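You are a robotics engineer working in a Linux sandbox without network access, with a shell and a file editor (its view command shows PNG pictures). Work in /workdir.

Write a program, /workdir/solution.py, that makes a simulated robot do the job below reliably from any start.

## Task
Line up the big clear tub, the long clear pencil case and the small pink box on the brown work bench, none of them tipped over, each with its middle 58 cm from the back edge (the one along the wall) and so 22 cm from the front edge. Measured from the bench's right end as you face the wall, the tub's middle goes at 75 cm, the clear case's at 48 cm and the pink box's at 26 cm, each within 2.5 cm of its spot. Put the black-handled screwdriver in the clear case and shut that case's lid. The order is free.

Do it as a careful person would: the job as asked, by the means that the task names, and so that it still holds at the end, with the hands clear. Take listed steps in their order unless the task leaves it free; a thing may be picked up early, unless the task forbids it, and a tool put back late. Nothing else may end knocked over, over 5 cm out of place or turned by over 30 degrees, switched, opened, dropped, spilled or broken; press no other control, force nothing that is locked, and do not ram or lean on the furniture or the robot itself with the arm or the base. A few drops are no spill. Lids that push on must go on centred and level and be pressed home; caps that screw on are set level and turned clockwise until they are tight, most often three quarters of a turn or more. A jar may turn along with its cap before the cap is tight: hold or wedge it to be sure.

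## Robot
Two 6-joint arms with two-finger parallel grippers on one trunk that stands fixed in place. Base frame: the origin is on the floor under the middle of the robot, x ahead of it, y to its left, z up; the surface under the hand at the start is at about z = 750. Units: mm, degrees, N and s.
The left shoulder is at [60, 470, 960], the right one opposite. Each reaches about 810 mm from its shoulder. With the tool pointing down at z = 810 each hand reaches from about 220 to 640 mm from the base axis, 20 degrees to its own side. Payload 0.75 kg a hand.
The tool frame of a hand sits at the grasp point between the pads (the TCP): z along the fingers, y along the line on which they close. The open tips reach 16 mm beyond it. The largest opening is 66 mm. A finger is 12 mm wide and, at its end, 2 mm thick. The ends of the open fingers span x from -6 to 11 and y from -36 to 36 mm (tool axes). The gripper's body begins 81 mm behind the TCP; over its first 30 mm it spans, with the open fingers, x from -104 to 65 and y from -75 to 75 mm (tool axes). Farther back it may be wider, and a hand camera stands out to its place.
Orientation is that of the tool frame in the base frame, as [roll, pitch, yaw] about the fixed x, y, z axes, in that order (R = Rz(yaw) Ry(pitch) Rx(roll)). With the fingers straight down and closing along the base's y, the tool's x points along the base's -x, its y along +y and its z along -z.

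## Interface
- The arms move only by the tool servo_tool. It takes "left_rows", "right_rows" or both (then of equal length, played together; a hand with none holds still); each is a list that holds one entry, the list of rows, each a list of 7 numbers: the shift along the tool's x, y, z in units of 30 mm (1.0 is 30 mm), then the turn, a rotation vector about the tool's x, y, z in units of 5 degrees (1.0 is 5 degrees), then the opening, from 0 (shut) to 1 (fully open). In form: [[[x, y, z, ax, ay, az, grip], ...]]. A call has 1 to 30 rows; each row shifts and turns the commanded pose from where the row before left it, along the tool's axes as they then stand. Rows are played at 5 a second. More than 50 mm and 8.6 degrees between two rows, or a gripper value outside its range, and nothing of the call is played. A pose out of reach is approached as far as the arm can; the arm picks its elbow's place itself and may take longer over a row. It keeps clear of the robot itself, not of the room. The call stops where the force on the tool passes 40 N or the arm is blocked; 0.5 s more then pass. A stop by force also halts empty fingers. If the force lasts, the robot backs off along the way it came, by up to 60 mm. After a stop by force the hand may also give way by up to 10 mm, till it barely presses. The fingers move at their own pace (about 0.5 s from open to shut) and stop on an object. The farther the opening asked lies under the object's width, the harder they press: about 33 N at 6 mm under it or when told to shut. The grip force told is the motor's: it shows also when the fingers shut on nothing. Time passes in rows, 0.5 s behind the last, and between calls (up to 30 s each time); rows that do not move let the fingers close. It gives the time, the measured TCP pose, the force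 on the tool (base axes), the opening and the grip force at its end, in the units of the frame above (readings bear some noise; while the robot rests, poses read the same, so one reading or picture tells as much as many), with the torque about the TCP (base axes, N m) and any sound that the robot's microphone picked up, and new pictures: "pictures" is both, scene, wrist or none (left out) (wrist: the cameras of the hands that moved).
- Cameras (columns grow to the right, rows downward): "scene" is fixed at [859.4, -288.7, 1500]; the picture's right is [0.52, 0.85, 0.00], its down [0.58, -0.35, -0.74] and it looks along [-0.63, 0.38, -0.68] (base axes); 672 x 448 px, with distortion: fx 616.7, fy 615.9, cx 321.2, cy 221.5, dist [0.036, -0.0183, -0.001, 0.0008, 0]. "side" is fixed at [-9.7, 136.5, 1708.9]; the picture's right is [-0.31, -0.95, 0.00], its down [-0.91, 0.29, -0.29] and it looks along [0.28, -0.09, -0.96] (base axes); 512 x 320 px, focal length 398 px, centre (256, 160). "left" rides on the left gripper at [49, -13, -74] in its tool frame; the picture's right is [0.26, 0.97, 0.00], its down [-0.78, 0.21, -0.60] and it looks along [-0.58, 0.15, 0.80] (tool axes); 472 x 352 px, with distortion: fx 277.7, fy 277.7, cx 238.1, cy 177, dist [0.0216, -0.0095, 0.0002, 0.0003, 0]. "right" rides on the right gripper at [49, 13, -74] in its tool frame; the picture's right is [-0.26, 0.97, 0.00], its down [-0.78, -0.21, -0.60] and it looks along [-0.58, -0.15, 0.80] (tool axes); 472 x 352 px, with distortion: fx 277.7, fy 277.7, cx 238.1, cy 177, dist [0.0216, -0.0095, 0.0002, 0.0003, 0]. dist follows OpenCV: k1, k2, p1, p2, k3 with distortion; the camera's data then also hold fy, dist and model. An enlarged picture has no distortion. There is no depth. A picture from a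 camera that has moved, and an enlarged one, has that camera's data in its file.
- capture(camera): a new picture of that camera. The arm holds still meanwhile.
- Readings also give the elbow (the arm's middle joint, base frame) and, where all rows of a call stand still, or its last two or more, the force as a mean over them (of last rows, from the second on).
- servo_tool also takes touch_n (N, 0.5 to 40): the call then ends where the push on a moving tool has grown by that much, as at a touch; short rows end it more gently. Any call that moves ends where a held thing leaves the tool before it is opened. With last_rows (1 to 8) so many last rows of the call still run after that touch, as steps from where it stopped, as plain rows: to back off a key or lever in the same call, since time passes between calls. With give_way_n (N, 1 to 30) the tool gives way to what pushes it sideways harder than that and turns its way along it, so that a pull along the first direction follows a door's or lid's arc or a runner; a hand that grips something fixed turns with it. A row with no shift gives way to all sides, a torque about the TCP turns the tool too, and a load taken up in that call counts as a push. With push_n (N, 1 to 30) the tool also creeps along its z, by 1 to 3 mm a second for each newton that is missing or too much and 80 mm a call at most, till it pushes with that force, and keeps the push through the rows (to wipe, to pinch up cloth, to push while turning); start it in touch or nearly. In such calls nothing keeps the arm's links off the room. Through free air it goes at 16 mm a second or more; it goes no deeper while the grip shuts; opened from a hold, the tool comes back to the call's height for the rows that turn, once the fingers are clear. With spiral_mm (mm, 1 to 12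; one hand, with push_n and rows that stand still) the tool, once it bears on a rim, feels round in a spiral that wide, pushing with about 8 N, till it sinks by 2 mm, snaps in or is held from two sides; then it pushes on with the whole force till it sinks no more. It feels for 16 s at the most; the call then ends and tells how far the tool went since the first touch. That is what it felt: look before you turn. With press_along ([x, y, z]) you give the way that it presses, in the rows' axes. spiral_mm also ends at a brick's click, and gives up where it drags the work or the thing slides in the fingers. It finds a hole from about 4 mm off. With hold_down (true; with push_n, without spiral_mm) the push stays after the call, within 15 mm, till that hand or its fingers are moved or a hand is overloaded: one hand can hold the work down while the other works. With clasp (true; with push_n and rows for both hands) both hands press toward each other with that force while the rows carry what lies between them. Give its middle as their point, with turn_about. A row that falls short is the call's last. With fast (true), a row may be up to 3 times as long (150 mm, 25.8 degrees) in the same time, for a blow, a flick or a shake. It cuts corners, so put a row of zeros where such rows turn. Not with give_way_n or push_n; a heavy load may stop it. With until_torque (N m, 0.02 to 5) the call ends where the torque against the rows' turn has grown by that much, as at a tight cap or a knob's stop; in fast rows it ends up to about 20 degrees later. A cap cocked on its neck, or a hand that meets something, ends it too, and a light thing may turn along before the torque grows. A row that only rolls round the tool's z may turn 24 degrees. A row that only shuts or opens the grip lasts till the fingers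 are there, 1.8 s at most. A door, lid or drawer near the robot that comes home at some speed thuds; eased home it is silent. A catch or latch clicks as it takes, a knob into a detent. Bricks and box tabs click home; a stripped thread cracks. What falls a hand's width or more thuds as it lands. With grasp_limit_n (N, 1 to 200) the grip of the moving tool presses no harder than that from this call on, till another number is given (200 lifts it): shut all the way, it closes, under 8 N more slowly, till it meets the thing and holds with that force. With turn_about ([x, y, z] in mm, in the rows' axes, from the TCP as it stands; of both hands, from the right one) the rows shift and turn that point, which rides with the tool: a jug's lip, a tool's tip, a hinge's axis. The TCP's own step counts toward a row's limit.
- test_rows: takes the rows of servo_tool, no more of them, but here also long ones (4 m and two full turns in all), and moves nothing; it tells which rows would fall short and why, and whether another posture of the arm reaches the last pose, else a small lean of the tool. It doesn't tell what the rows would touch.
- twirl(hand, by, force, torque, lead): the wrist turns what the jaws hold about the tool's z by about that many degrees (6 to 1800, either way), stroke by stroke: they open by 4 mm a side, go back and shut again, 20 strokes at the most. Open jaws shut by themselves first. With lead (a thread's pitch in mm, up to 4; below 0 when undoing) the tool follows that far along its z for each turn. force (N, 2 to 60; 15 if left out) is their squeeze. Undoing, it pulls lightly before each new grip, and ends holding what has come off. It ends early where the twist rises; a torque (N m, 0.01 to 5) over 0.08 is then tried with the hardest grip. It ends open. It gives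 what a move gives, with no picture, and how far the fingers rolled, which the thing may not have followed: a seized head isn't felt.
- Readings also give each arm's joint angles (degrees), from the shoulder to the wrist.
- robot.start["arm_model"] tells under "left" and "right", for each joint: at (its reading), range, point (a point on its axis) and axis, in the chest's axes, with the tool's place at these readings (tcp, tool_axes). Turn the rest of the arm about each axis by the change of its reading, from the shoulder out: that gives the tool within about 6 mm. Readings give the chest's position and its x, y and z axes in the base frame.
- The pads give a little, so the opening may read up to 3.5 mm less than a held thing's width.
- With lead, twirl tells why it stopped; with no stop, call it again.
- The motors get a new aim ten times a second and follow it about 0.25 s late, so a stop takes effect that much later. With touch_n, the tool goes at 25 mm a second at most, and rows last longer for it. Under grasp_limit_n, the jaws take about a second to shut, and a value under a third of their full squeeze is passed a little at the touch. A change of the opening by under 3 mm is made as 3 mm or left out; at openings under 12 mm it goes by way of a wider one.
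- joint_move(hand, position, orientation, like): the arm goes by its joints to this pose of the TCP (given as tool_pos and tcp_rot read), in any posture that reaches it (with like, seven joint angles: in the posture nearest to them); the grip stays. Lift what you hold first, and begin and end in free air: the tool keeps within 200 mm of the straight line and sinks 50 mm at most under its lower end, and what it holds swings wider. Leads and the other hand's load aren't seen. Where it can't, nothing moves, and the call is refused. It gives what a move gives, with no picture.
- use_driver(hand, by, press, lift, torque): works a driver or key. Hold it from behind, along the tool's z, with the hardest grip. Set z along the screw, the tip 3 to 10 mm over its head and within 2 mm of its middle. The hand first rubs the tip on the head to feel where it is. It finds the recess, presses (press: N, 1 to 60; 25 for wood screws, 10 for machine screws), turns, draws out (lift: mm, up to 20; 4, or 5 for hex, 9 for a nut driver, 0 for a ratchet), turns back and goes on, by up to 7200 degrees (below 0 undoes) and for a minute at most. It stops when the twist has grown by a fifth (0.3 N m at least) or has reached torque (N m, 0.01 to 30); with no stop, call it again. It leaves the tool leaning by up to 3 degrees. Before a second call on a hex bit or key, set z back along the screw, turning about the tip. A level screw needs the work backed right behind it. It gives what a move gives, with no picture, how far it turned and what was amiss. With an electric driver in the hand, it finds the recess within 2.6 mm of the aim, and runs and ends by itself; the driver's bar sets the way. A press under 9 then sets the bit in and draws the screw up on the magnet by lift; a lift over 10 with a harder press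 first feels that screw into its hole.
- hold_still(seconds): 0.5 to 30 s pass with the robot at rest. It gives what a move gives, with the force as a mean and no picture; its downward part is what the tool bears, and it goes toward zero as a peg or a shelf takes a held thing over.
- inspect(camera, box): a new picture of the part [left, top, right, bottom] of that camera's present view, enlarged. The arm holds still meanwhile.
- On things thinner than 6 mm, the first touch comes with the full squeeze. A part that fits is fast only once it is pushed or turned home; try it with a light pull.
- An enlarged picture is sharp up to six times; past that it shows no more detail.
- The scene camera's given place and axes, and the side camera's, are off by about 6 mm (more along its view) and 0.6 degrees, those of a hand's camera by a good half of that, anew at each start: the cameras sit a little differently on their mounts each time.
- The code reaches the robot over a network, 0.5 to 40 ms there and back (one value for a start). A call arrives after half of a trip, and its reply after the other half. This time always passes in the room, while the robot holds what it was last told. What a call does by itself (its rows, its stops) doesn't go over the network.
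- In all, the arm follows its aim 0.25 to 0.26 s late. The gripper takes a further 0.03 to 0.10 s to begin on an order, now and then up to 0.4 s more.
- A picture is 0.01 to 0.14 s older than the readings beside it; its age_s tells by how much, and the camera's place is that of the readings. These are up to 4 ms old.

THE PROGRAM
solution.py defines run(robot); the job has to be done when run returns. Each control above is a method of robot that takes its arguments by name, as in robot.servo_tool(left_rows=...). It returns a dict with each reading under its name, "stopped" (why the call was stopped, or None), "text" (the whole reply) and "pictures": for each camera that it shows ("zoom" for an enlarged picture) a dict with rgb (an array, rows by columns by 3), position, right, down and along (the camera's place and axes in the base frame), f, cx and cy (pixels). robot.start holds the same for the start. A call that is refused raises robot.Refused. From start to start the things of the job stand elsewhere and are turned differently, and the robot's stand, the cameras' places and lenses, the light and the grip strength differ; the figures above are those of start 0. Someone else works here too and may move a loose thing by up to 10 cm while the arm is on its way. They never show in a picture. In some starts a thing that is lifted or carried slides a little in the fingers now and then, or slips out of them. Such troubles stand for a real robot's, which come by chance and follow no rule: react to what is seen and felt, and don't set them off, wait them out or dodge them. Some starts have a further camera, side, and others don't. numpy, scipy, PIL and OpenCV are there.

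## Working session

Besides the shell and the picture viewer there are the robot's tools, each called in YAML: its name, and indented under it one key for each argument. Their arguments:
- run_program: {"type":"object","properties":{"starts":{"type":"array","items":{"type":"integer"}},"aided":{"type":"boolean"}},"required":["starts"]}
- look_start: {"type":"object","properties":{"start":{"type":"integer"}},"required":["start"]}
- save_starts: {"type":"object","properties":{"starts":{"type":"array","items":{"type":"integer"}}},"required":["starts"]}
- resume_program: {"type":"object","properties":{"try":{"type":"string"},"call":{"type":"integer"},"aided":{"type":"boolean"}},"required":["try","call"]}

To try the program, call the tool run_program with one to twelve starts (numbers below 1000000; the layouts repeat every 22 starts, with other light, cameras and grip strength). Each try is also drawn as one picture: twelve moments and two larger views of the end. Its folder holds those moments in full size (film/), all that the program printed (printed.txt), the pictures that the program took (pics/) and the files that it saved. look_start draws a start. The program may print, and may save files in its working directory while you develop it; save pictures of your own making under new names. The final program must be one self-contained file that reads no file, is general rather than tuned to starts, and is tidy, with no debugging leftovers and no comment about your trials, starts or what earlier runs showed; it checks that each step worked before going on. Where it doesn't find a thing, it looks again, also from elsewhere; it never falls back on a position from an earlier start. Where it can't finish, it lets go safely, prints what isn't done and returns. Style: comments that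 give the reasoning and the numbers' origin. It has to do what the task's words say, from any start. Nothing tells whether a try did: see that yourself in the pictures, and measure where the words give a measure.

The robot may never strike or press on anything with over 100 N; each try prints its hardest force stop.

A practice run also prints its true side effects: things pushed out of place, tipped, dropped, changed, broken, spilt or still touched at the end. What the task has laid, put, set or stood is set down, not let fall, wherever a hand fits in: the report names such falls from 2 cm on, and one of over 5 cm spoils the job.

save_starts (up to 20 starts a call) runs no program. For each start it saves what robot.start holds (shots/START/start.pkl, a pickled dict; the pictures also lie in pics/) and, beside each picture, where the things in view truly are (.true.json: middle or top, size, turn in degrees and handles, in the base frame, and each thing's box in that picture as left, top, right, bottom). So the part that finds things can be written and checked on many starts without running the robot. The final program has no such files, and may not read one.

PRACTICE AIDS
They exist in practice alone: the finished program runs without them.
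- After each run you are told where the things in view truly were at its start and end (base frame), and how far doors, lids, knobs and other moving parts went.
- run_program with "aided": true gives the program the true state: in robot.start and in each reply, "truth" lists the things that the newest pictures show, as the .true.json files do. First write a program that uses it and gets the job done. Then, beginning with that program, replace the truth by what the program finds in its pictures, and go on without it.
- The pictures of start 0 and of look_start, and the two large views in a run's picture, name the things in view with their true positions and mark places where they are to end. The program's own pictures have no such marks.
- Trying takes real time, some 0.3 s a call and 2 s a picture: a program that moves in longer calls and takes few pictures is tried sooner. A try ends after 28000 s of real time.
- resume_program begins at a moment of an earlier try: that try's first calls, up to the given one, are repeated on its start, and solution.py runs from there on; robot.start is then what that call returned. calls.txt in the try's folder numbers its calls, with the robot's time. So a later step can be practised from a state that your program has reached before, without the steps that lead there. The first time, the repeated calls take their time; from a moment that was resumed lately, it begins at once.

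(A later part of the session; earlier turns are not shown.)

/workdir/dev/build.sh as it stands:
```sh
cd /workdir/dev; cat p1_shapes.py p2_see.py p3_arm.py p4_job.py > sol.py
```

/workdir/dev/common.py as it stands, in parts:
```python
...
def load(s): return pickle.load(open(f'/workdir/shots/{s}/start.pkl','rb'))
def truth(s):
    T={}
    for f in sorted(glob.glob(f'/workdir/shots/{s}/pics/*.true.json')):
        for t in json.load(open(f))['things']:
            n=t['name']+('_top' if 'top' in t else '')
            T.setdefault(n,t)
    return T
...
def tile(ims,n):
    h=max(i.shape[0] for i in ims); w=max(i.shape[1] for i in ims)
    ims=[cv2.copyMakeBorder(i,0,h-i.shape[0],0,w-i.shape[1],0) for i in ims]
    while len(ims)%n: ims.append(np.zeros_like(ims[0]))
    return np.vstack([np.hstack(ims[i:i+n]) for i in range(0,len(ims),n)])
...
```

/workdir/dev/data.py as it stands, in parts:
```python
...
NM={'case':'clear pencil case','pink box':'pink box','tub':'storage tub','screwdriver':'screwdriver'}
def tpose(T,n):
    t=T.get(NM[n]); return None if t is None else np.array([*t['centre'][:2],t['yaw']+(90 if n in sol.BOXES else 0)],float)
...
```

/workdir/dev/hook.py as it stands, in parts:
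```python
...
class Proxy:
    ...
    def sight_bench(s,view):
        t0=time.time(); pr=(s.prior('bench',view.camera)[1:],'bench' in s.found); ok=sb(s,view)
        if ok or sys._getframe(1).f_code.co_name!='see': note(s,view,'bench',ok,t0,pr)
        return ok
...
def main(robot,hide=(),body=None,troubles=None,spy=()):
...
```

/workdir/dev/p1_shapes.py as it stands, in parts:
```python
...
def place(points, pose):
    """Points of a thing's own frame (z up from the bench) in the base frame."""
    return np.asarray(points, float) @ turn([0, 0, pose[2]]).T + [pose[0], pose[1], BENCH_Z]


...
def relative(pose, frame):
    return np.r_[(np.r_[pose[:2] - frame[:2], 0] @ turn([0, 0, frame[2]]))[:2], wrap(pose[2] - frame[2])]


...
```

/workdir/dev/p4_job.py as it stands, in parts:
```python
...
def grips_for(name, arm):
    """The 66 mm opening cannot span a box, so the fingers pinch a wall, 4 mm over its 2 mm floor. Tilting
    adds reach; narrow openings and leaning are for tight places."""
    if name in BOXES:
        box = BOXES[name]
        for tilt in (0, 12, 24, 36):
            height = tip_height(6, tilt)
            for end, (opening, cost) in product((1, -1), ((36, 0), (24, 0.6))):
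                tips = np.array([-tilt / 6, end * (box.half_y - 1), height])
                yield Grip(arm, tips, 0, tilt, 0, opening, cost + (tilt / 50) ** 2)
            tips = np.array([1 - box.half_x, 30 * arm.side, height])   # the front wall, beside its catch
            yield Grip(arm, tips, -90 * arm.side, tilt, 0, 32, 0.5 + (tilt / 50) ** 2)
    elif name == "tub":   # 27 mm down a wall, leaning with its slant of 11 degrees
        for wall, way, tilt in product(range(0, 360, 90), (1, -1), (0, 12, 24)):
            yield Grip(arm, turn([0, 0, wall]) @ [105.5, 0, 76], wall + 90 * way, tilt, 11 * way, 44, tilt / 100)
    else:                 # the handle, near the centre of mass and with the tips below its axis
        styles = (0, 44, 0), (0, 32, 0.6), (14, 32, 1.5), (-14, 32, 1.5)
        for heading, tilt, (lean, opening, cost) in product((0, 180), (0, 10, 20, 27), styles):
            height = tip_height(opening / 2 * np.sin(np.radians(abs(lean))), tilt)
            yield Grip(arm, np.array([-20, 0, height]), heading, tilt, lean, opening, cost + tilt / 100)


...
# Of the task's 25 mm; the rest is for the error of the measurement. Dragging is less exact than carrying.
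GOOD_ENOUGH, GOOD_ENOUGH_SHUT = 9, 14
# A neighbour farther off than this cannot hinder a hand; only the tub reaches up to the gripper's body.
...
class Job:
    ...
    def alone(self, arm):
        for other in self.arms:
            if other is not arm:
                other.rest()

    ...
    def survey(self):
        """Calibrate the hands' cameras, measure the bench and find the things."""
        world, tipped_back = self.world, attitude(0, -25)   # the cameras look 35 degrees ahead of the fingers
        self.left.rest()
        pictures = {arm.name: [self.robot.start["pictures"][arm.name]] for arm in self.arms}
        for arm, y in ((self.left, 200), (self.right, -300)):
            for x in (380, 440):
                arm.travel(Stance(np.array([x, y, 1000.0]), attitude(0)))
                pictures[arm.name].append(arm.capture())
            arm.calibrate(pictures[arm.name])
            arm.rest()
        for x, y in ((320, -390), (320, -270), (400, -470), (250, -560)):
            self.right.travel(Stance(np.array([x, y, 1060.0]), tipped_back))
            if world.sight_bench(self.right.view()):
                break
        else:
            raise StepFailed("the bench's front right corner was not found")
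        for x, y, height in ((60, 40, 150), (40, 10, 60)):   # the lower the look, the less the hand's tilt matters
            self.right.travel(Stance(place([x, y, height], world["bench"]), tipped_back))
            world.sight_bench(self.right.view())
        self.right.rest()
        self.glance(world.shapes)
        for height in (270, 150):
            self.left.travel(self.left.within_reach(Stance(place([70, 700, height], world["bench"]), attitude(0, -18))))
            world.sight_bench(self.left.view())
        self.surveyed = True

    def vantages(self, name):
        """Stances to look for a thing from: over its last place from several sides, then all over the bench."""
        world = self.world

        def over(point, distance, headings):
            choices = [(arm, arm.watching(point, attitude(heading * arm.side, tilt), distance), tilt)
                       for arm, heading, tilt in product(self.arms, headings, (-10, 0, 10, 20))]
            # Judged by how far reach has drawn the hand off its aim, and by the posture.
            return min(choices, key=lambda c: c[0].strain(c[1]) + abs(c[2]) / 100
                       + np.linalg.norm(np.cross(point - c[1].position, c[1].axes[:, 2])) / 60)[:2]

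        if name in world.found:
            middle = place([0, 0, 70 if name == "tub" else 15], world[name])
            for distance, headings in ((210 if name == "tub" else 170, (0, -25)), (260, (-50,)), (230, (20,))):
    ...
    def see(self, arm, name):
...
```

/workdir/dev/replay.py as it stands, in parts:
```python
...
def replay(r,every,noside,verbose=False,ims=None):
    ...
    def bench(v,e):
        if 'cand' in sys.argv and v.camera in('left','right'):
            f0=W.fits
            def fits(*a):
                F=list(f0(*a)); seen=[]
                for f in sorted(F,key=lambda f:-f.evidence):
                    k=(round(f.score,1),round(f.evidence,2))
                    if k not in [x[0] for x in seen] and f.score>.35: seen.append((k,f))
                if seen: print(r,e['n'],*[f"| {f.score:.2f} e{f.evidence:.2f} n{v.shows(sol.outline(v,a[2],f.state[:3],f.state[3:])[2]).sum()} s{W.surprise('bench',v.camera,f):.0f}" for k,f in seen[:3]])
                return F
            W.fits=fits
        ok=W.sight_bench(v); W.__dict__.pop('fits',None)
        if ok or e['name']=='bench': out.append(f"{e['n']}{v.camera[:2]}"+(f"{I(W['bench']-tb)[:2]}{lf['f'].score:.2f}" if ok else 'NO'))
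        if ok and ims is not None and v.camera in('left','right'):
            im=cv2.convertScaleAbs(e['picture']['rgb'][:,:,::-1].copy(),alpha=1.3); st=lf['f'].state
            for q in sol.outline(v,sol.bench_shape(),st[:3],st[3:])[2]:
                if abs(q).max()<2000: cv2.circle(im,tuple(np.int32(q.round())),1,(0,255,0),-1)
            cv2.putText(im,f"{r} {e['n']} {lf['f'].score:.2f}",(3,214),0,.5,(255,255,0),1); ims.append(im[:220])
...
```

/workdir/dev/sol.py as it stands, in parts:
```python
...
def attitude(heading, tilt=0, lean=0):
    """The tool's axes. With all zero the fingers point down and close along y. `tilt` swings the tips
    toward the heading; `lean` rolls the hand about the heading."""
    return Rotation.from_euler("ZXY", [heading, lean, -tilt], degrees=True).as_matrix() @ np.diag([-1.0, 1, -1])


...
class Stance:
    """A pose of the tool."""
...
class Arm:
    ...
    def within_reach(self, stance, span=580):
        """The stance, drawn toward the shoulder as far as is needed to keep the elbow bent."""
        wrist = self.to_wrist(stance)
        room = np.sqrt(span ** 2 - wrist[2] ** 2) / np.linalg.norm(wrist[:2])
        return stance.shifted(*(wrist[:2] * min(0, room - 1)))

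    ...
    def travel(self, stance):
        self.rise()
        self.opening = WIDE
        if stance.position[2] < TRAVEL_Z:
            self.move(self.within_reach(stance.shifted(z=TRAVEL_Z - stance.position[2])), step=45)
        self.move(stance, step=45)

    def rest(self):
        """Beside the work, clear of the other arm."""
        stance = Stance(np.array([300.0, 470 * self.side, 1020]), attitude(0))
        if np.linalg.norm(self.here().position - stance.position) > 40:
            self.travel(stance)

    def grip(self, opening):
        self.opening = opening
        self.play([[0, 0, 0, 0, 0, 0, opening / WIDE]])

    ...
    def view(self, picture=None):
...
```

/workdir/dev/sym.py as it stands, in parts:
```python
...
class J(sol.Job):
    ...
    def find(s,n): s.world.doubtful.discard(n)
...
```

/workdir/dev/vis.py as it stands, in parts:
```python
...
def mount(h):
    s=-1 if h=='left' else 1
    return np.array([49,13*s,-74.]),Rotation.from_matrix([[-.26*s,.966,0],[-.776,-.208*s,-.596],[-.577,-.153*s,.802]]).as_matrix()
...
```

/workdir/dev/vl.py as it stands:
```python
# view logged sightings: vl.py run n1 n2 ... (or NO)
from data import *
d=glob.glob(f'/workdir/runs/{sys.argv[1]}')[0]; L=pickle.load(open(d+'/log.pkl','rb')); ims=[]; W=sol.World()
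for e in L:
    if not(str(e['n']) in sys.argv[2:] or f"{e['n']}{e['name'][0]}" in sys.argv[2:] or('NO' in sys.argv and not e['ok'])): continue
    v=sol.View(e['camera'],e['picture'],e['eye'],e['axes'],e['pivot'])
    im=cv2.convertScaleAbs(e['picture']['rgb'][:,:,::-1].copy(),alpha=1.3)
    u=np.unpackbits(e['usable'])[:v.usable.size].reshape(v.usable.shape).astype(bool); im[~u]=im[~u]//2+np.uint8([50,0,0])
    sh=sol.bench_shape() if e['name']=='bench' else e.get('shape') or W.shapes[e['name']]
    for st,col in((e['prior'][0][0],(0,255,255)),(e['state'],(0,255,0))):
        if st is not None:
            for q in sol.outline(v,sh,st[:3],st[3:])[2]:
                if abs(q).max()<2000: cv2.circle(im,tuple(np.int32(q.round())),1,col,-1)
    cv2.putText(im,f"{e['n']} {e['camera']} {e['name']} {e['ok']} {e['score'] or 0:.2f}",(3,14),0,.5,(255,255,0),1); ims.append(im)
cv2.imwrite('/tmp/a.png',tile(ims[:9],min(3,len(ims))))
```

```bash
cd /workdir/dev; python vl.py 020_start19 13 16 20 23b 24b 151b 157b 120b 336b; python - <<'E'
import pickle,numpy as np,sys
sys.path.insert(0,'.')
import sol
L=pickle.load(open('/workdir/runs/020_start19/log.pkl','rb'))
np.set_printoptions(precision=1,suppress=True,linewidth=150)
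for e in L:
    if e['name']=='bench' and e['state'] is not None: print(e['n'],e['camera'],e['eye'],e['state'][:3]-e['truth'],e['state'][3:],e['truth'])
E
```

```text
13 right [ 302.5 -380.5 1147.2] [  7.1 -17.7   2. ] [-0.6  3.1  0.4  0.6  0.4 -0.1] [ 230. -550.    0.]
16 right [ 280.2 -520.4  984.9] [ -1.4 -20.3   3.6] [-0.7  2.6 -0.2 -0.4 -0.1  0. ] [ 230. -550.    0.]
20 right [ 256.9 -546.1  902.7] [ -0.1 -12.3   2.3] [-0.6  1.7 -2.5  0.3 -0.3 -0. ] [ 230. -550.    0.]
23 scene [ 603.2  557.2 1496.1] [ 8.8 -9.3  1.5] [ 0.3  0.9 -0.   0.3  1.  -1.6] [ 230. -550.    0.]
24 side [ 398.2 -128.8 2073.5] [0.3 3.6 0.2] [ 0.  0.  0. -0. -0.  0.] [ 230. -550.    0.]
26 left [ 266.9  132.8 1102.9] [10.6  5.2 -0.2] [ 0.1 -0.4  1.2  0.2 -0.  -0. ] [ 230. -550.    0.]
29 left [271.2 129.2 981.8] [-6.5  5.1 -0.5] [ 0.4  2.   1.9 -0.7  0.  -0. ] [ 230. -550.    0.]
120 left [280.7 -14.7 920.8] [ 35.8 -13.5   1.1] [ 2.3  2.6  1.4 -1.4  3.8 -0.4] [ 230. -550.    0.]
151 right [282.  -28.3 944.7] [-1.4  1.4 -0.2] [ 0.8  2.9 -2.8  1.9 -5.   0.7] [ 230. -550.    0.]
154 right [268.8  52.5 897.2] [-1.8  1.4 -0.1] [ 0.8  2.8 -2.3  3.  -4.1  0.8] [ 230. -550.    0.]
157 right [265.6  49.5 866.6] [4.3 1.4 0.5] [ 0.8  2.9 -2.4  4.  -3.7  1. ] [ 230. -550.    0.]
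307 left [ 428.5  338.9 1105.2] [1.5 0.4 1.4] [-1.9  2.6  1.9 -1.4  4.7 -0.6] [ 230. -550.    0.]
336 scene [ 603.2  557.2 1496.1] [-0.9 -7.   0.6] [ 0.   0.6 -0.7  0.   1.  -6.6] [ 230. -550.    0.]
337 side [ 398.2 -128.8 2073.5] [0.4 2.9 0.3] [-0.3 -0.   0.1 -0.1 -1.4  2. ] [ 230. -550.    0.]
```

View /tmp/a.png

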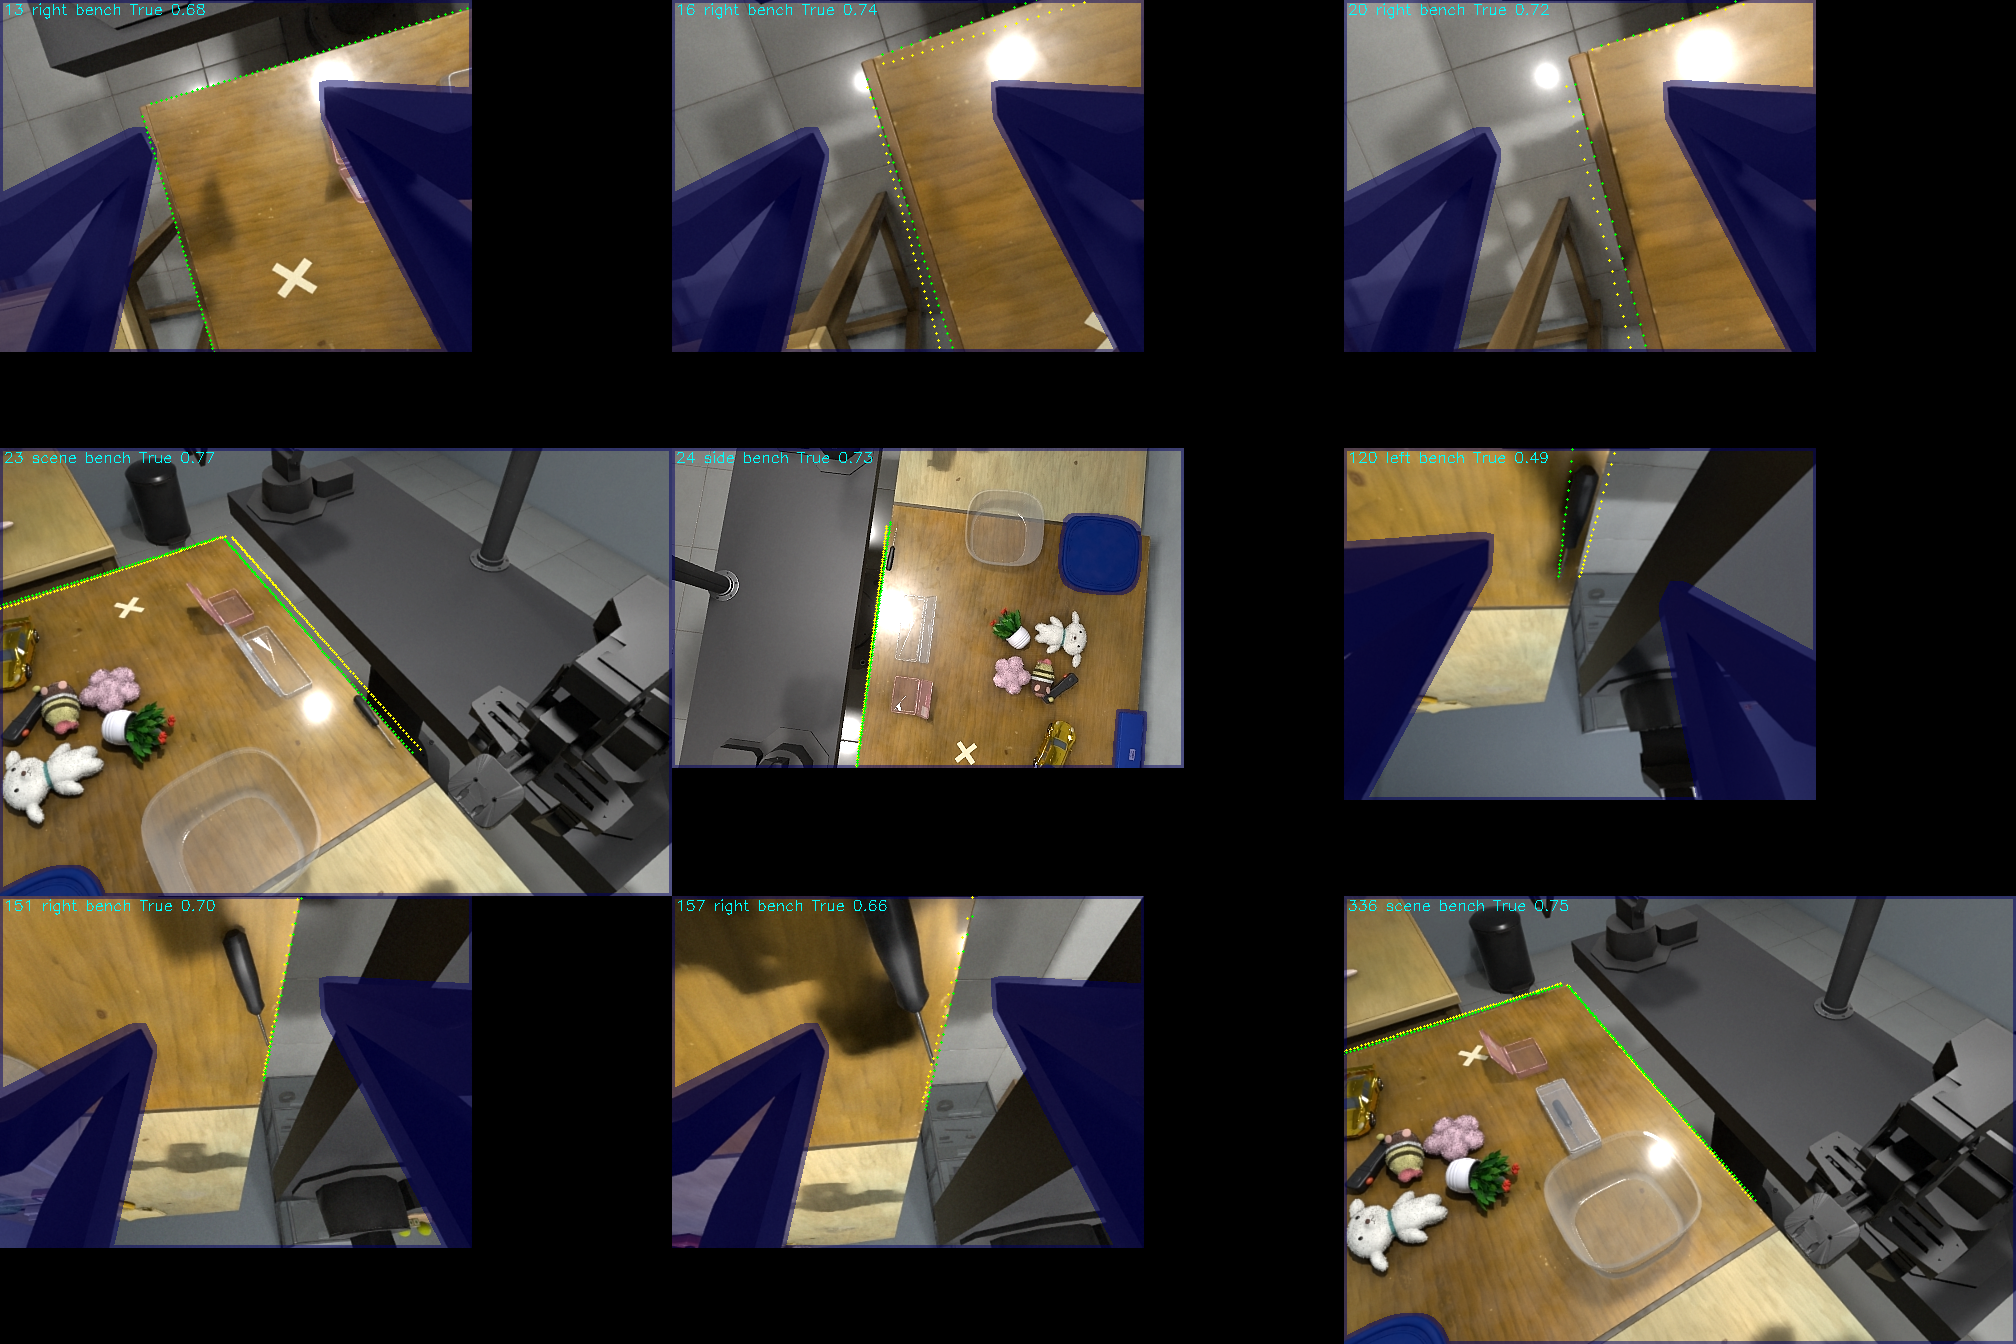

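```bash
cd /workdir/dev; cat data.py; python - <<'E'
import pickle,numpy as np,sys,glob,cv2,json
sys.path.insert(0,'.')
from data import *
ims=[]
for d in sorted(glob.glob('/workdir/runs/020_*')):
    L=pickle.load(open(d+'/log.pkl','rb'))
    B=[e for e in L if e['name']=='bench' and e['camera']=='right'][:3]
    for e in B[1:]:
        im=e['picture']['rgb'][:,:,::-1].copy()
        im=cv2.resize(im[:200,120:340],None,fx=2,fy=2,interpolation=cv2.INTER_CUBIC)
        cv2.putText(im,d[-8:]+f" {e['n']}",(3,14),0,.5,(255,255,0),1); ims.append(im)
cv2.imwrite('/tmp/a.png',tile(ims,4))
for s in (19,3,4):
    f=glob.glob(f'/workdir/shots/{s}/pics/*scene.true.json')[0]
    for t in json.load(open(f)) if isinstance(json.load(open(f)),list) else json.load(open(f))['things']:
        if 'bench' in t['name'] or 'table' in t['name']: print(s,t)
E
```

```text
import sys,glob,pickle,numpy as np
sys.path.insert(0,'/workdir/dev')
from common import *
import sol
NM={'case':'clear pencil case','pink box':'pink box','tub':'storage tub','screwdriver':'screwdriver'}
def tpose(T,n):
    t=T.get(NM[n]); return None if t is None else np.array([*t['centre'][:2],t['yaw']+(90 if n in sol.BOXES else 0)],float)
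def old(zoom=False):
    for d in sorted(glob.glob('/workdir/runs/008_*')+glob.glob('/workdir/runs/005_*')):
        for e in pickle.load(open(d+'/log.pkl','rb')):
            if ('zoom' in e['cam'])==zoom and e['tag'][0] not in 'rl': yield d.split('start')[1]+':'+e['tag'],e['cam'],e['pic'],e['T'],e['state']
def shots():
    for s in range(40):
        st=load(s); T=truth(s)
        for c in ('scene','side'):
            if c in st['pictures']: yield f's{s}',c,st['pictures'][c],T,st
def mkview(cam,p,state=None):
    if cam in('left','right'):
        class R: start=state
        w=sol.World(); a=sol.Arm(R,w,cam); return a.view(p)
    return sol.View(cam,p)
def overlay(view,rgb,shape,state,half=60,s=3,col=(0,255,0)):
    pts,_,px,_,rid=sol.outline(view,shape,state[:3],state[3:])
    c=px.mean(0); k=s*60/half
    M=np.array([[k,0,-k*c[0]+60*s],[0,k,-k*c[1]+60*s]])
    im=cv2.warpAffine(cv2.convertScaleAbs(rgb[:,:,::-1].copy(),alpha=1.3),M,(120*s,120*s),flags=cv2.INTER_CUBIC)
    for q,r in zip(px@M[:,:2].T+M[:,2],rid): cv2.circle(im,tuple(np.int32(q.round())),1,(0,0,255) if r else col,-1)
    return im
19 {'name': 'work bench', 'top': [630.0, 110.0, 750.0], 'size': [1300.0, 780.0], 'yaw': -90.0}
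3 {'name': 'work bench', 'top': [580.0, 160.0, 750.0], 'size': [1300.0, 780.0], 'yaw': -90.0}
4 {'name': 'work bench', 'top': [580.0, 110.0, 750.0], 'size': [1300.0, 780.0], 'yaw': -90.0}
```

View /tmp/a.png

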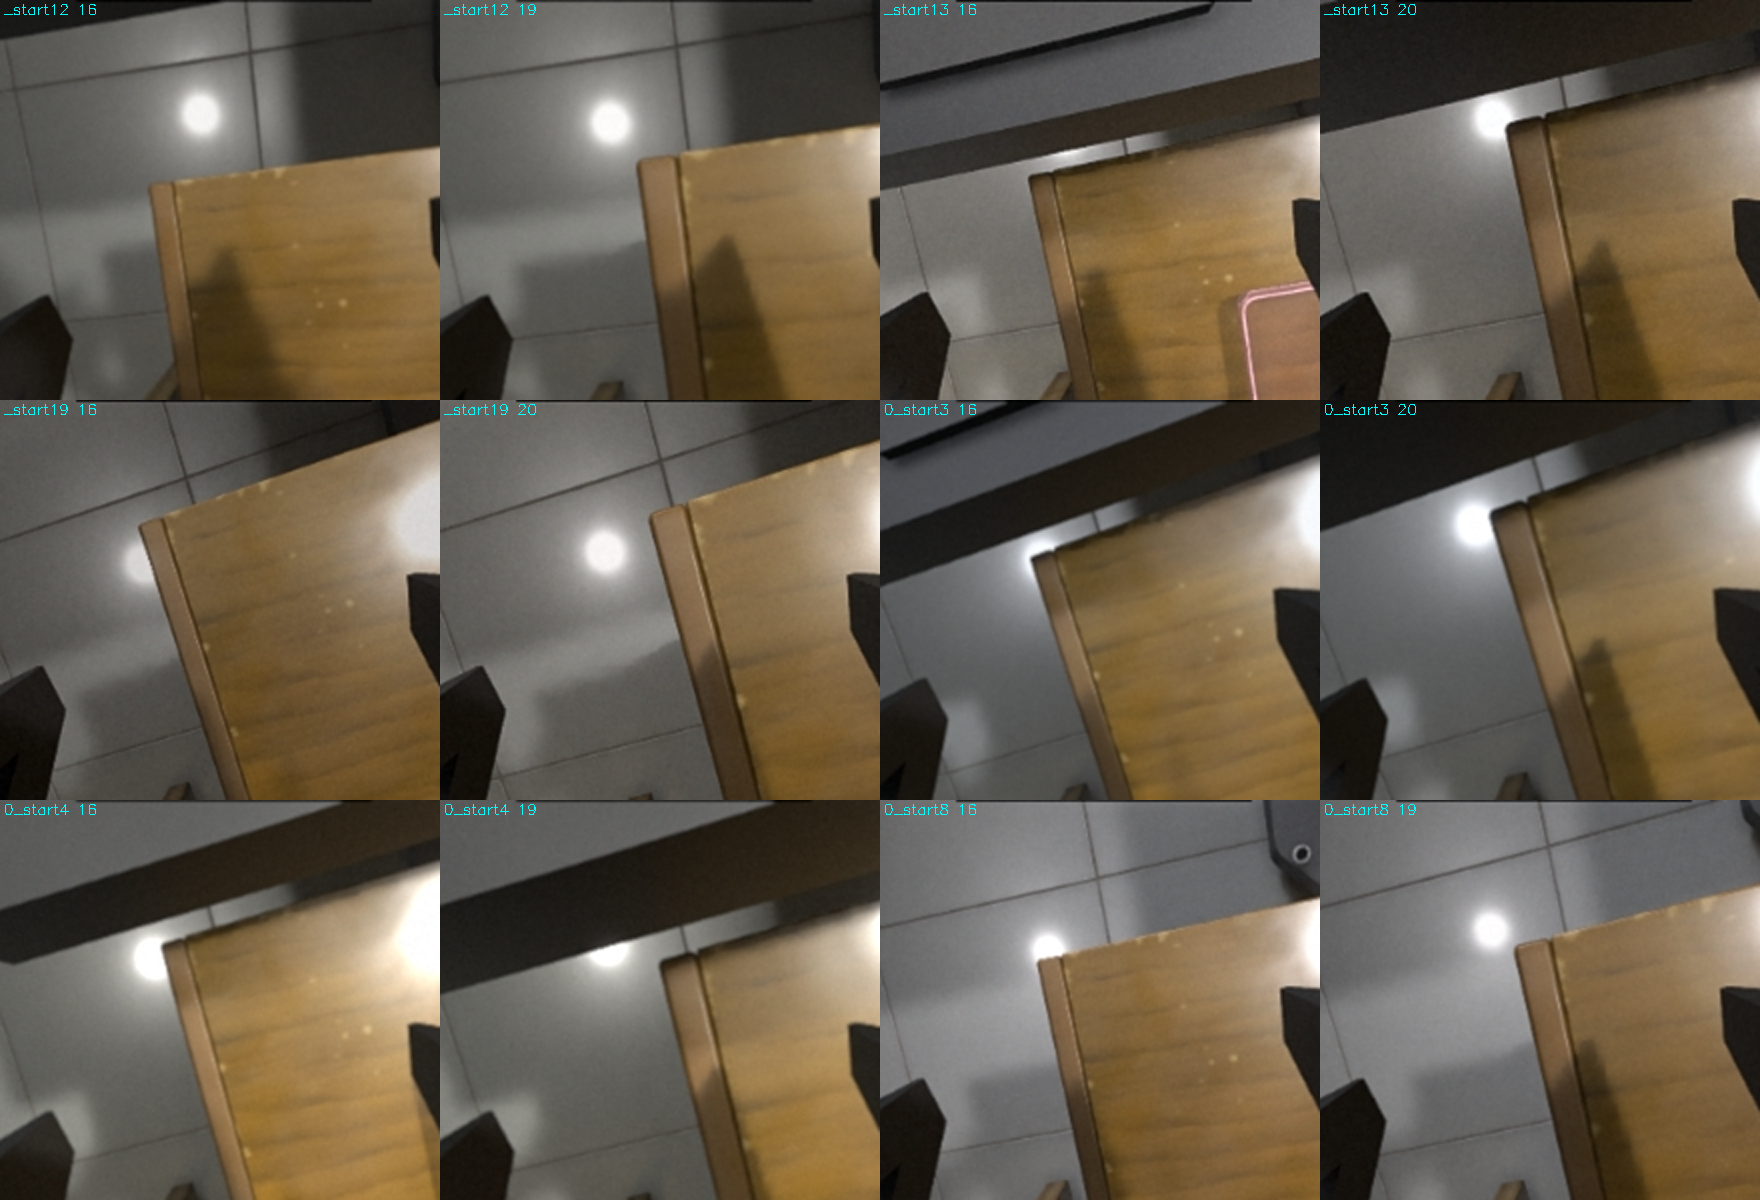

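```bash
cd /workdir/dev; cat replay.py; for d in ../runs/01[6-9]_* ../runs/020_*; do echo "$(basename $d) $(grep 'right bench ok' $d/out.txt | head -3 | sed 's/.* d\[/[/' | tr -d '\n') | $(grep 'bench ok' $d/out.txt | tail -1 | sed 's/.* d\[/[/') $(grep END $d/out.txt | cut -c5-65)"; done
```

```text
# replay the filter on logged pictures: replay.py [every] [noside] runs...
from data import *
from scipy.spatial.transform import Rotation
import time
def I(a): return np.round(a).astype(int).tolist()
def replay(r,every,noside,verbose=False,ims=None):
    L=pickle.load(open(f'/workdir/runs/{r}/log.pkl','rb')); W=sol.World(); last={}; lastn=None; out=[]; rel={}
    tb=next(e['truth'] for e in L if e['name']=='bench' and e['truth'] is not None)
    ab=W.absorb; lf={}
    def absorb(n,c,f): lf['f']=f; ab(n,c,f)
    W.absorb=absorb
    def bench(v,e):
        if 'cand' in sys.argv and v.camera in('left','right'):
            f0=W.fits
            def fits(*a):
                F=list(f0(*a)); seen=[]
                for f in sorted(F,key=lambda f:-f.evidence):
                    k=(round(f.score,1),round(f.evidence,2))
                    if k not in [x[0] for x in seen] and f.score>.35: seen.append((k,f))
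                if seen: print(r,e['n'],*[f"| {f.score:.2f} e{f.evidence:.2f} n{v.shows(sol.outline(v,a[2],f.state[:3],f.state[3:])[2]).sum()} s{W.surprise('bench',v.camera,f):.0f}" for k,f in seen[:3]])
                return F
            W.fits=fits
        ok=W.sight_bench(v); W.__dict__.pop('fits',None)
        if ok or e['name']=='bench': out.append(f"{e['n']}{v.camera[:2]}"+(f"{I(W['bench']-tb)[:2]}{lf['f'].score:.2f}" if ok else 'NO'))
        if ok and ims is not None and v.camera in('left','right'):
            im=cv2.convertScaleAbs(e['picture']['rgb'][:,:,::-1].copy(),alpha=1.3); st=lf['f'].state
            for q in sol.outline(v,sol.bench_shape(),st[:3],st[3:])[2]:
                if abs(q).max()<2000: cv2.circle(im,tuple(np.int32(q.round())),1,(0,255,0),-1)
            cv2.putText(im,f"{r} {e['n']} {lf['f'].score:.2f}",(3,214),0,.5,(255,255,0),1); ims.append(im[:220])
    for e in L:
        if noside and e['camera']=='side': continue
        v=sol.View(e['camera'],e['picture'],e['eye'],e['axes'],e['pivot'])
        v.usable=np.unpackbits(e['usable'])[:v.usable.size].reshape(v.usable.shape).astype(bool)
        c=v.camera; hand=c in('left','right')
        if hand and e['n']!=lastn:
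            p,a=last.get(c,(np.array([350,0,1030.]),v.axes)); W.hand_moved(c,np.linalg.norm(v.pivot-p),np.degrees(Rotation.from_matrix(a@v.axes.T).magnitude())); last[c]=(v.pivot,v.axes)
        lastn=e['n']; n=e['name']
        if n=='bench': bench(v,e); continue
        if e['ok']:
            sh=e.get('shape') or W.shapes[n]; W.shapes[n]=sh; st=e['state']
            if e['prior'][0][1][0,0]>1000: W.moved_to(n,st[:3])
            _,mean,cov=W.prior(n,c); loose=sol.block_diag(np.diag([15.**2,15**2,10**2]),cov[3:,3:])
            f=sol.align(v,sh,st,np.r_[st[:3],mean[3:]],loose,(3,3))
            if f:
                if not(np.abs(f.state[:3]-W[n]).max()<30 and W.surprise(n,c,f)<30): W.moved_to(n,f.state[:3])
                W.absorb(n,c,f)
                if every and hand: bench(v,e)
                if e['truth'] is not None and e['fresh'] and n in sol.SPOTS:
                    rel.setdefault(n,[]).append(sol.relative(W[n],W['bench'])[:2]-(e['truth']-tb)[:2])
    if verbose: print(' '.join(out).replace(', ',','))
    if 'q' not in sys.argv: print(r,'bench',I(W['bench']-tb),'rel last',{n[:4]:I(x[-1]) for n,x in rel.items()},'max',{n[:4]:I(np.abs(x).max(0)) for n,x in rel.items()})
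    return np.array([x[-1] for x in rel.values()]),np.vstack(list(rel.values()))
if __name__=='__main__':
    runs=[a for a in sys.argv[1:] if '_start' in a] or '015_start7 016_start1 016_start10 016_start3 016_start6 016_start8 017_start0 017_start3 017_start8 018_start2 018_start4 018_start5 018_start9 018_start19'.split()
    for a in sys.argv[1:]:
        if '=' in a: exec(a,vars(sol))
    ims=[] if 'show' in sys.argv else None
    R=[replay(r,'every' in sys.argv,'noside' in sys.argv,'v' in sys.argv,ims) for r in runs]
    print('bench y rel',I([r[0][:,1].mean() for r in R]),'x',I([r[0][:,0].mean() for r in R]))
    for k in(0,): A=np.vstack([r[k] for r in R]); print('rms',np.sqrt((A**2).mean(0)).round(1),'mean',A.mean(0).round(1),'max',np.abs(A).max(0).round(1))
    if ims: cv2.imwrite('/tmp/a.png',tile(ims[:20],4))
016_start0 [-17, 6, -2]  [-10, 2, -2]   | [-7, 3, 0]   {'case': [-6, 3], 'pink': [-101, -77], 'tub': [106, 44]} sd [
016_start1 [-23, -3, 0]   | [-1, 2, 0]   {'case': [-8, 4], 'pink': [2, 5], 'tub': [-8, 4]} sd [6, -3, 
016_start10 [-26, 11, 1]   | [-5, -1, 0]   {'case': [-6, 3], 'pink': [2, 2], 'tub': [-3, 6]} sd [0, -12,
016_start3 [-2, -19, 4]  [-4, -10, 4]   | [4, 3, 0]   {'case': [1, 4], 'pink': [-3, 1], 'tub': [-2, -2]} sd [3, -7,
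016_start6 [-11, 3, 2]  [-9, -1, 2]   | [-2, 0, 0]   {'case': [-11, -1], 'pink': [-3, 3], 'tub': [-5, 0]} sd [7, 8
016_start8 [-11, -9, -3]  [-7, -5, -1]   | [0, -9, 0]   {'case': [-1, -2], 'pink': [-3, -10], 'tub': [1, -5]} sd [-7,
017_start0 [-17, 6, -2]  [-29, 9, -3]   | [-11, 1, 0]   {'case': [-12, 0], 'pink': [-7, 8], 'tub': [-12, 6]} sd [0, -
017_start3 [-2, -16, 3]  [-5, -9, 3]   | [4, 3, 0]   {'case': [1, -4], 'pink': [0, 0], 'tub': [-3, -1]} sd [5, -8,
017_start8 [-9, -6, -3]  [-5, -6, -1]   | [2, -9, 0]   {'case': [6, -8], 'pink': [0, -11], 'tub': [-1, -6]} sd [4, 6
018_start13 [-17, 9, -1]  [-5, 3, -2]  [-1, 7, 0]   | [-1, 9, 0]   {'case': [3, 7], 'pink': [-1, 6], 'tub': [-3, 64]} sd [-51, 1
018_start19 [6, -23, 1]  [0, -17, 1]  [-1, -11, 0]   | [0, -11, 0]   {'case': [-7, -16], 'pink': [-5, -9], 'tub': [-2, -11]} sd [6
018_start2 [10, -30, 0]  [-4, -10, -1]  [-2, -1, -1]   | [-2, -1, 0]   {'case': [-3, 5], 'pink': [-4, -2], 'tub': [-2, -4]} sd [2, 2
018_start4 [3, -22, 0]  [-4, -13, 0]  [-4, -1, 0]   | [-3, 0, 0]   {'case': [-5, -6], 'pink': [3, 4], 'tub': [-7, 0]} sd [5, 0, 
018_start5 [-4, -10, 0]  [-6, -8, 0]  [-4, 0, 0]   | [-2, 1, 0]   {'case': [-8, 5], 'pink': [-1, 2], 'tub': [-6, -3]} sd [3, -2
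018_start9 [7, -30, 0]  [-5, -11, -1]  [-2, -4, 0]   | [0, 0, 0]   {'case': [5, 3], 'pink': [4, 1], 'tub': [-4, 3]} sd [7, 10, -
019_start2  |  
020_start12 [-30, 22, -4]  [-13, 8, -5]  [-6, 5, -3]   | [-5, 2, 0]   {'case': [-4, 8], 'pink': [-2, 8], 'tub': [-5, 3]} sd [2, 0, 
020_start13 [-17, 8, -1]  [-5, 3, -2]  [-1, 2, -1]   | [1, 4, 0]   {'case': [2, 13], 'pink': [0, 4], 'tub': [3, 9]} sd [3, -8, -
020_start19 [6, -22, 2]  [0, -17, 1]  [-1, -11, 1]   | [0, -12, 0]   {'case': [-16, -15], 'pink': [-10, -13], 'tub': [-2, -16]} sd
020_start3 [-2, -15, 3]  [-4, -8, 3]  [-2, -5, 3]   | [2, -1, 0]   {'case': [-4, 4], 'pink': [2, -4], 'tub': [-7, 0]} sd [-3, -3
020_start4 [3, -22, 0]  [-4, -13, 0]  [-3, -7, 1]   | [-2, -5, 0]   {'case': [-8, -5], 'pink': [-4, -1], 'tub': [-9, -6]} sd [-1,
020_start8 [-11, -6, -3]  [-5, -3, -1]  [-3, -1, 0]   | [0, 1, 0]   {'case': [-14, 6], 'pink': [-4, 3], 'tub': [-1, 4]} sd [-1, -
```

```bash
cd /workdir/dev; python - <<'E'
from data import *
for s in range(22):
    T=truth(s); b=T['work bench']['top'] if 'top' in T['work bench'] else None
    b=np.array([b[0]-400,b[1]-660,0])
    print(s,b[:2].astype(int).tolist(),*[f"{n[:4]}{np.round(tpose(T,n)-b).astype(int).tolist()}" for n in NM])
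E
```

```text
Traceback (most recent call last):
  File "<stdin>", line 3, in <module>
KeyError: 'work bench'
```

```bash
cd /workdir/dev; cat common.py; python - <<'E'
from data import *
import json
for s in range(22):
    T=truth(s); b=[t for k,t in T.items() if 'bench' in k and 'top' in t][0]['top']
    b=np.array([b[0]-400,b[1]-660,0])
    print(s,b[:2].astype(int).tolist(),*[f"{n[:4]}{np.round(tpose(T,n)-b).astype(int).tolist()}" for n in NM])
E
```

```text
import pickle, json, glob, numpy as np
def load(s): return pickle.load(open(f'/workdir/shots/{s}/start.pkl','rb'))
def truth(s):
    T={}
    for f in sorted(glob.glob(f'/workdir/shots/{s}/pics/*.true.json')):
        for t in json.load(open(f))['things']:
            n=t['name']+('_top' if 'top' in t else '')
            T.setdefault(n,t)
    return T
import cv2
def proj(p,X):
    d=np.asarray(X,float)-p['position']
    z=d@p['along']; x=(d@p['right'])/z; y=(d@p['down'])/z
    if 'dist' in p:
        k1,k2,p1,p2,k3=p['dist']; r2=x*x+y*y; g=1+k1*r2+k2*r2*r2+k3*r2**3
        x,y=x*g+2*p1*x*y+p2*(r2+2*x*x), y*g+p1*(r2+2*y*y)+2*p2*x*y
    return np.stack([p['cx']+p['f']*x,p['cy']+p.get('fy',p['f'])*y],-1)
def rect(p,o,u,v,a,b,s=3,grid=10):
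    A,B=np.meshgrid(np.arange(a[0],a[1],1/s),np.arange(b[0],b[1],1/s))
    X=np.array(o,float)+A[...,None]*np.array(u,float)+B[...,None]*np.array(v,float)
    q=proj(p,X).astype(np.float32)
    im=cv2.remap(p['rgb'][:,:,::-1].copy(),q[...,0],q[...,1],cv2.INTER_CUBIC)
    im=cv2.convertScaleAbs(im,alpha=1.4)
    if grid:
        for x in np.arange(np.ceil(a[0]/grid)*grid,a[1],grid):
            for y in np.arange(np.ceil(b[0]/grid)*grid,b[1],grid):
                cv2.circle(im,(int(round((x-a[0])*s)),int(round((y-b[0])*s))),2 if (x%50==0 and y%50==0) else 0,(0,255,0),-1)
    return im
def tile(ims,n):
    h=max(i.shape[0] for i in ims); w=max(i.shape[1] for i in ims)
    ims=[cv2.copyMakeBorder(i,0,h-i.shape[0],0,w-i.shape[1],0) for i in ims]
    while len(ims)%n: ims.append(np.zeros_like(ims[0]))
    return np.vstack([np.hstack(ims[i:i+n]) for i in range(0,len(ims),n)])
def rrect(a,b,r,n=6):
    P=[]
    for k,(sx,sy) in enumerate([(1,1),(-1,1),(-1,-1),(1,-1)]):
        for t in np.linspace(0,np.pi/2,n)+k*np.pi/2: P.append([sx*(a-r)+r*np.cos(t),sy*(b-r)+r*np.sin(t)])
    P=np.array(P+[P[0]]); 
    return np.vstack([np.linspace(P[i],P[i+1],6,endpoint=False) for i in range(len(P)-1)]+[P[-1:]])
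def boxlines(c,w,l,h,ang=115,yaw=0):
    P=rrect(w/2,l/2,6); rim=np.c_[P,np.full(len(P),h)]; bot=np.c_[P,np.zeros(len(P))]
    a=np.radians(ang); d=w/2+1.5-P[:,0]
    lid=np.c_[w/2+1.5-d*np.cos(a),P[:,1],h+d*np.sin(a)]
    cy,sy=np.cos(np.radians(yaw)),np.sin(np.radians(yaw)); R=np.array([[cy,-sy,0],[sy,cy,0],[0,0,1]])
    return [x@R.T+[c[0],c[1],750] for x in (rim,bot,lid)]
def draw(im,p,lines,col=(0,255,0),s=1):
    for L in lines:
        z=(L-p['position'])@p['along']
        if z.min()<20: continue
        q=proj(p,L)
        if np.abs(q).max()>5000: continue
        cv2.polylines(im,[np.int32((q+0.5)*s*16-8)],False,col,1,cv2.LINE_AA,4)
def truthlines(T):
    out=[]
    c=T['clear pencil case']; out+=boxlines(c['centre'],62.5,193,20,T['clear pencil case lid']['now'],c['yaw']+90)
    c=T['pink box']; out+=boxlines(c['centre'],71,102,22,T['pink box lid']['now'],c['yaw']+90)
    s=T['screwdriver']; a=np.radians(s['yaw']); u=np.array([np.cos(a),np.sin(a),0]); out.append(np.linspace(s['centre']-67*u,s['centre']+67*u,10))
    t=T['storage tub']; a=np.linspace(0,2*np.pi,90); n=3.3; r=108.5/(np.abs(np.cos(a))**n+np.abs(np.sin(a))**n)**(1/n); y=np.radians(t['yaw'])
    out.append(np.c_[t['centre'][0]+r*np.cos(a+y),t['centre'][1]+r*np.sin(a+y),np.full(90,854)])
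    b=T['work bench_top']['top']
    for y0 in range(0,900,100): out.append(np.linspace([b[0]-400,b[1]-660+y0,750],[b[0]-400,b[1]-560+y0,750],5))
    for x0 in range(0,800,100): out.append(np.linspace([b[0]-400+x0,b[1]-660,750],[b[0]-300+x0,b[1]-660,750],5))
    return out
0 [180, -500] case[152, 513, 0] pink[119, 183, 0] tub[326, 794, -96] scre[80, 672, -14]
1 [230, -500] case[129, 399, 0] pink[138, 221, 0] tub[384, 767, 96] scre[40, 785, 56]
2 [180, -550] case[102, 523, 0] pink[95, 278, 0] tub[336, 781, -6] scre[93, 674, -154]
3 [180, -500] case[127, 547, 0] pink[109, 242, 0] tub[330, 791, 4] scre[59, 571, -91]
4 [180, -550] case[118, 434, 0] pink[107, 148, 0] tub[355, 758, -178] scre[122, 737, 151]
5 [180, -550] case[128, 564, 0] pink[159, 263, 0] tub[340, 760, -90] scre[143, 757, -118]
6 [230, -550] case[100, 421, 0] pink[114, 141, 0] tub[340, 760, -90] scre[53, 794, 177]
7 [230, -450] case[98, 431, 0] pink[105, 137, 0] tub[327, 790, -1] scre[62, 735, 68]
8 [280, -500] case[139, 470, 0] pink[130, 251, 0] tub[359, 798, -6] scre[48, 668, -30]
9 [180, -550] case[106, 495, 0] pink[97, 159, 0] tub[355, 800, 84] scre[130, 733, -35]
10 [230, -450] case[123, 443, 0] pink[124, 282, 0] tub[340, 760, -90] scre[30, 576, 115]
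11 [180, -550] case[81, 420, 0] pink[67, 258, 0] tub[325, 866, 90] scre[63, 620, -120]
12 [230, -500] case[102, 393, 0] pink[126, 179, 0] tub[336, 826, 174] scre[140, 656, -88]
13 [180, -500] case[69, 403, 0] pink[97, 128, 0] tub[323, 759, 176] scre[117, 680, -68]
14 [230, -500] case[90, 376, 0] pink[114, 171, 0] tub[350, 774, -84] scre[141, 713, -34]
15 [180, -500] case[117, 436, 0] pink[102, 158, 0] tub[352, 760, 2] scre[75, 714, -38]
16 [230, -500] case[133, 527, 0] pink[100, 247, 0] tub[352, 800, 94] scre[101, 757, -133]
17 [180, -500] case[127, 446, 0] pink[111, 220, 0] tub[359, 820, 2] scre[164, 686, 116]
18 [180, -550] case[141, 422, 0] pink[119, 147, 0] tub[350, 779, -88] scre[95, 761, -127]
19 [230, -550] case[102, 501, 0] pink[113, 304, 0] tub[337, 815, 2] scre[17, 733, 87]
20 [180, -550] case[84, 529, 0] pink[84, 262, 0] tub[330, 800, 87] scre[72, 694, 159]
21 [230, -550] case[95, 436, 0] pink[100, 179, 0] tub[340, 760, -90] scre[100, 760, 4]
```

```bash
cd /workdir/dev; python - <<'E'
import re
p='p4_job.py'; s=open(p).read()
s=s.replace('''            world.sight_bench(self.left.view())
        self.surveyed = True
''','''            world.sight_bench(self.left.view())
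        self.surveyed = True
        self.find("pink box")
        self.tie_to_end("pink box")

    def tie_to_end(self, name):
        """Look straight down from midway between a thing and the bench's end. Their distance in that picture
        hardly depends on the hand's error, which alone may put the end 12 mm off. Shut fingers hide less."""
        x, y, _ = relative(self.world[name], self.world["bench"])
        arm, axes = self.right, attitude(0, -18)
        self.alone(arm)
        eye = place([x, y / 2, max(300, y)], self.world["bench"])
        arm.travel(arm.within_reach(Stance(eye - axes @ arm.mount.position, axes)))
        arm.grip(0)
        self.see(arm, name)
''')
s=s.replace("(14, 32, 1.5), (-14, 32, 1.5)","(14, 32, 3), (-14, 32, 3)")
s=s.replace("GOOD_ENOUGH, GOOD_ENOUGH_SHUT = 9, 14","GOOD_ENOUGH, GOOD_ENOUGH_SHUT = 9, 13")
open(p,'w').write(s)
E
sh build.sh; cat sym.py | head -80; cat > /workdir/solution.py <<'E'
import sys; sys.path.insert(0,'/workdir/dev')
import hook
def body(r):
    j=hook.sol.Job(r); j.survey(); j.right.rest()
def run(robot): hook.main(robot,body=body)
E
```

```text
# symbolic run of the planner with perfect execution and random pushes
from data import *
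import time
from multiprocessing import Pool
cv2.setNumThreads(1)
def I(a): return np.round(a).astype(int).tolist()
def can_follow(a,stances):
    for s in stances:
        if s.position[2]>830: continue
        h=np.radians(a.angles(s)[0]); back=-s.axes[0,2]
        if s.carry(sol.TIP)[0]<202+38*abs(np.sin(h))**.7-(75*back if back>0 else 170*back): return False
    return True
sol.Arm.can_follow=can_follow; sol.Arm.rest=lambda s:None
class J(sol.Job):
    def carry(s,name,targets):
        p=s.plan(name,targets)
        if p is None: return False
        g,t=p; W=s.world
        if s.push(name): return True
        cargo=sol.relative(W['screwdriver'],W['case']) if name=='case' and s.stowed() else None
        W.mean[W.slots[name]]=s.pose_of(t)+s.rng.normal(0,[2,2,1])
        if cargo is not None: W.mean[W.slots['screwdriver']]=sol.beside(W['case'],*cargo)
        s.log.append(f"{name[0]}:{g.arm.name[0]}{g.tilt}{'/%d'%g.lean if name[0]=='s' and g.lean else ''}>"+('in' if t.frame=='case' else 'spot' if tuple(t.offset[:2])==sol.SPOTS.get(name) else '%d,%d'%t.offset[:2]))
        return True
    def push(s,name):
        W=s.world
        if s.victim!=name: return False
        if s.skip: s.skip-=1; return False
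        s.victim=None; obs=s.obstacles(name); p0=W[name]
        cargo=sol.relative(W['screwdriver'],W['case']) if name=='case' and s.stowed() else None
        for _ in range(200):
            a=s.rng.uniform(0,6.28); r=s.rng.uniform(30,100); p=p0+[r*np.cos(a),r*np.sin(a),s.rng.uniform(-20,20)]
            c=W.cloud(name,p); loc=c[:,:2]-W['bench'][:2]
            if loc.min()>8 and loc[:,0].max()<max(355,(W.cloud(name)[:,0]-W['bench'][0]).max()) and sol.gap(c,obs.data)>10:
                W.mean[W.slots[name]]=p; s.log.append(f'PUSH {name[0]}{I(p)}')
                if cargo is not None: W.mean[W.slots['screwdriver']]=sol.beside(p,*cargo)
                return True
    def shut_lid(s):
        if not s.stowed(): return False
        c,g,p,t=s.plan_lid()
        if c==np.inf: return s.make_room('case')
        if not s.push('case'): s.packed=True; s.set_lid(0); s.log.append(f'lid:{p.name[0]}{t}')
        return True
    def find(s,n): s.world.doubtful.discard(n)
    def glance(s,n): pass
def one(k):
    st=k%22; T=truth(st)
    class R: start=load(st)
    j=J(R); W=j.world; j.surveyed=True; j.log=[]; j.rng=np.random.default_rng(k)
    j.victim=None if k<22 else j.rng.choice(['screwdriver']*3+['case']*2+['pink box','tub']); j.skip=int(j.victim=='case' and j.rng.random()<.4)
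    for n in NM: W.mean[W.slots[n]]=tpose(T,n)
    b=T['work bench_top']['top']; W.mean[W.slots['bench']]=[b[0]-400,b[1]-660,0]; t=time.time()
    for _ in range(25):
        if not j.next_step(): break
    return k,st,[w for w,_ in j.missing()],' '.join(j.log).replace(', ',','),round(time.time()-t)
if __name__=='__main__':
    ks=range(int(sys.argv[1]),int(sys.argv[2])); bad=0
    with Pool(2) as P:
        for k,st,m,log,t in P.imap(one,ks):
            bad+=bool(m)
            if m or 'v' in sys.argv or len(log.split())>10: print(k,f'L{st}',m or '',log[:230],f'{t}s',flush=True)
    print('bad',bad,'of',len(ks))
```

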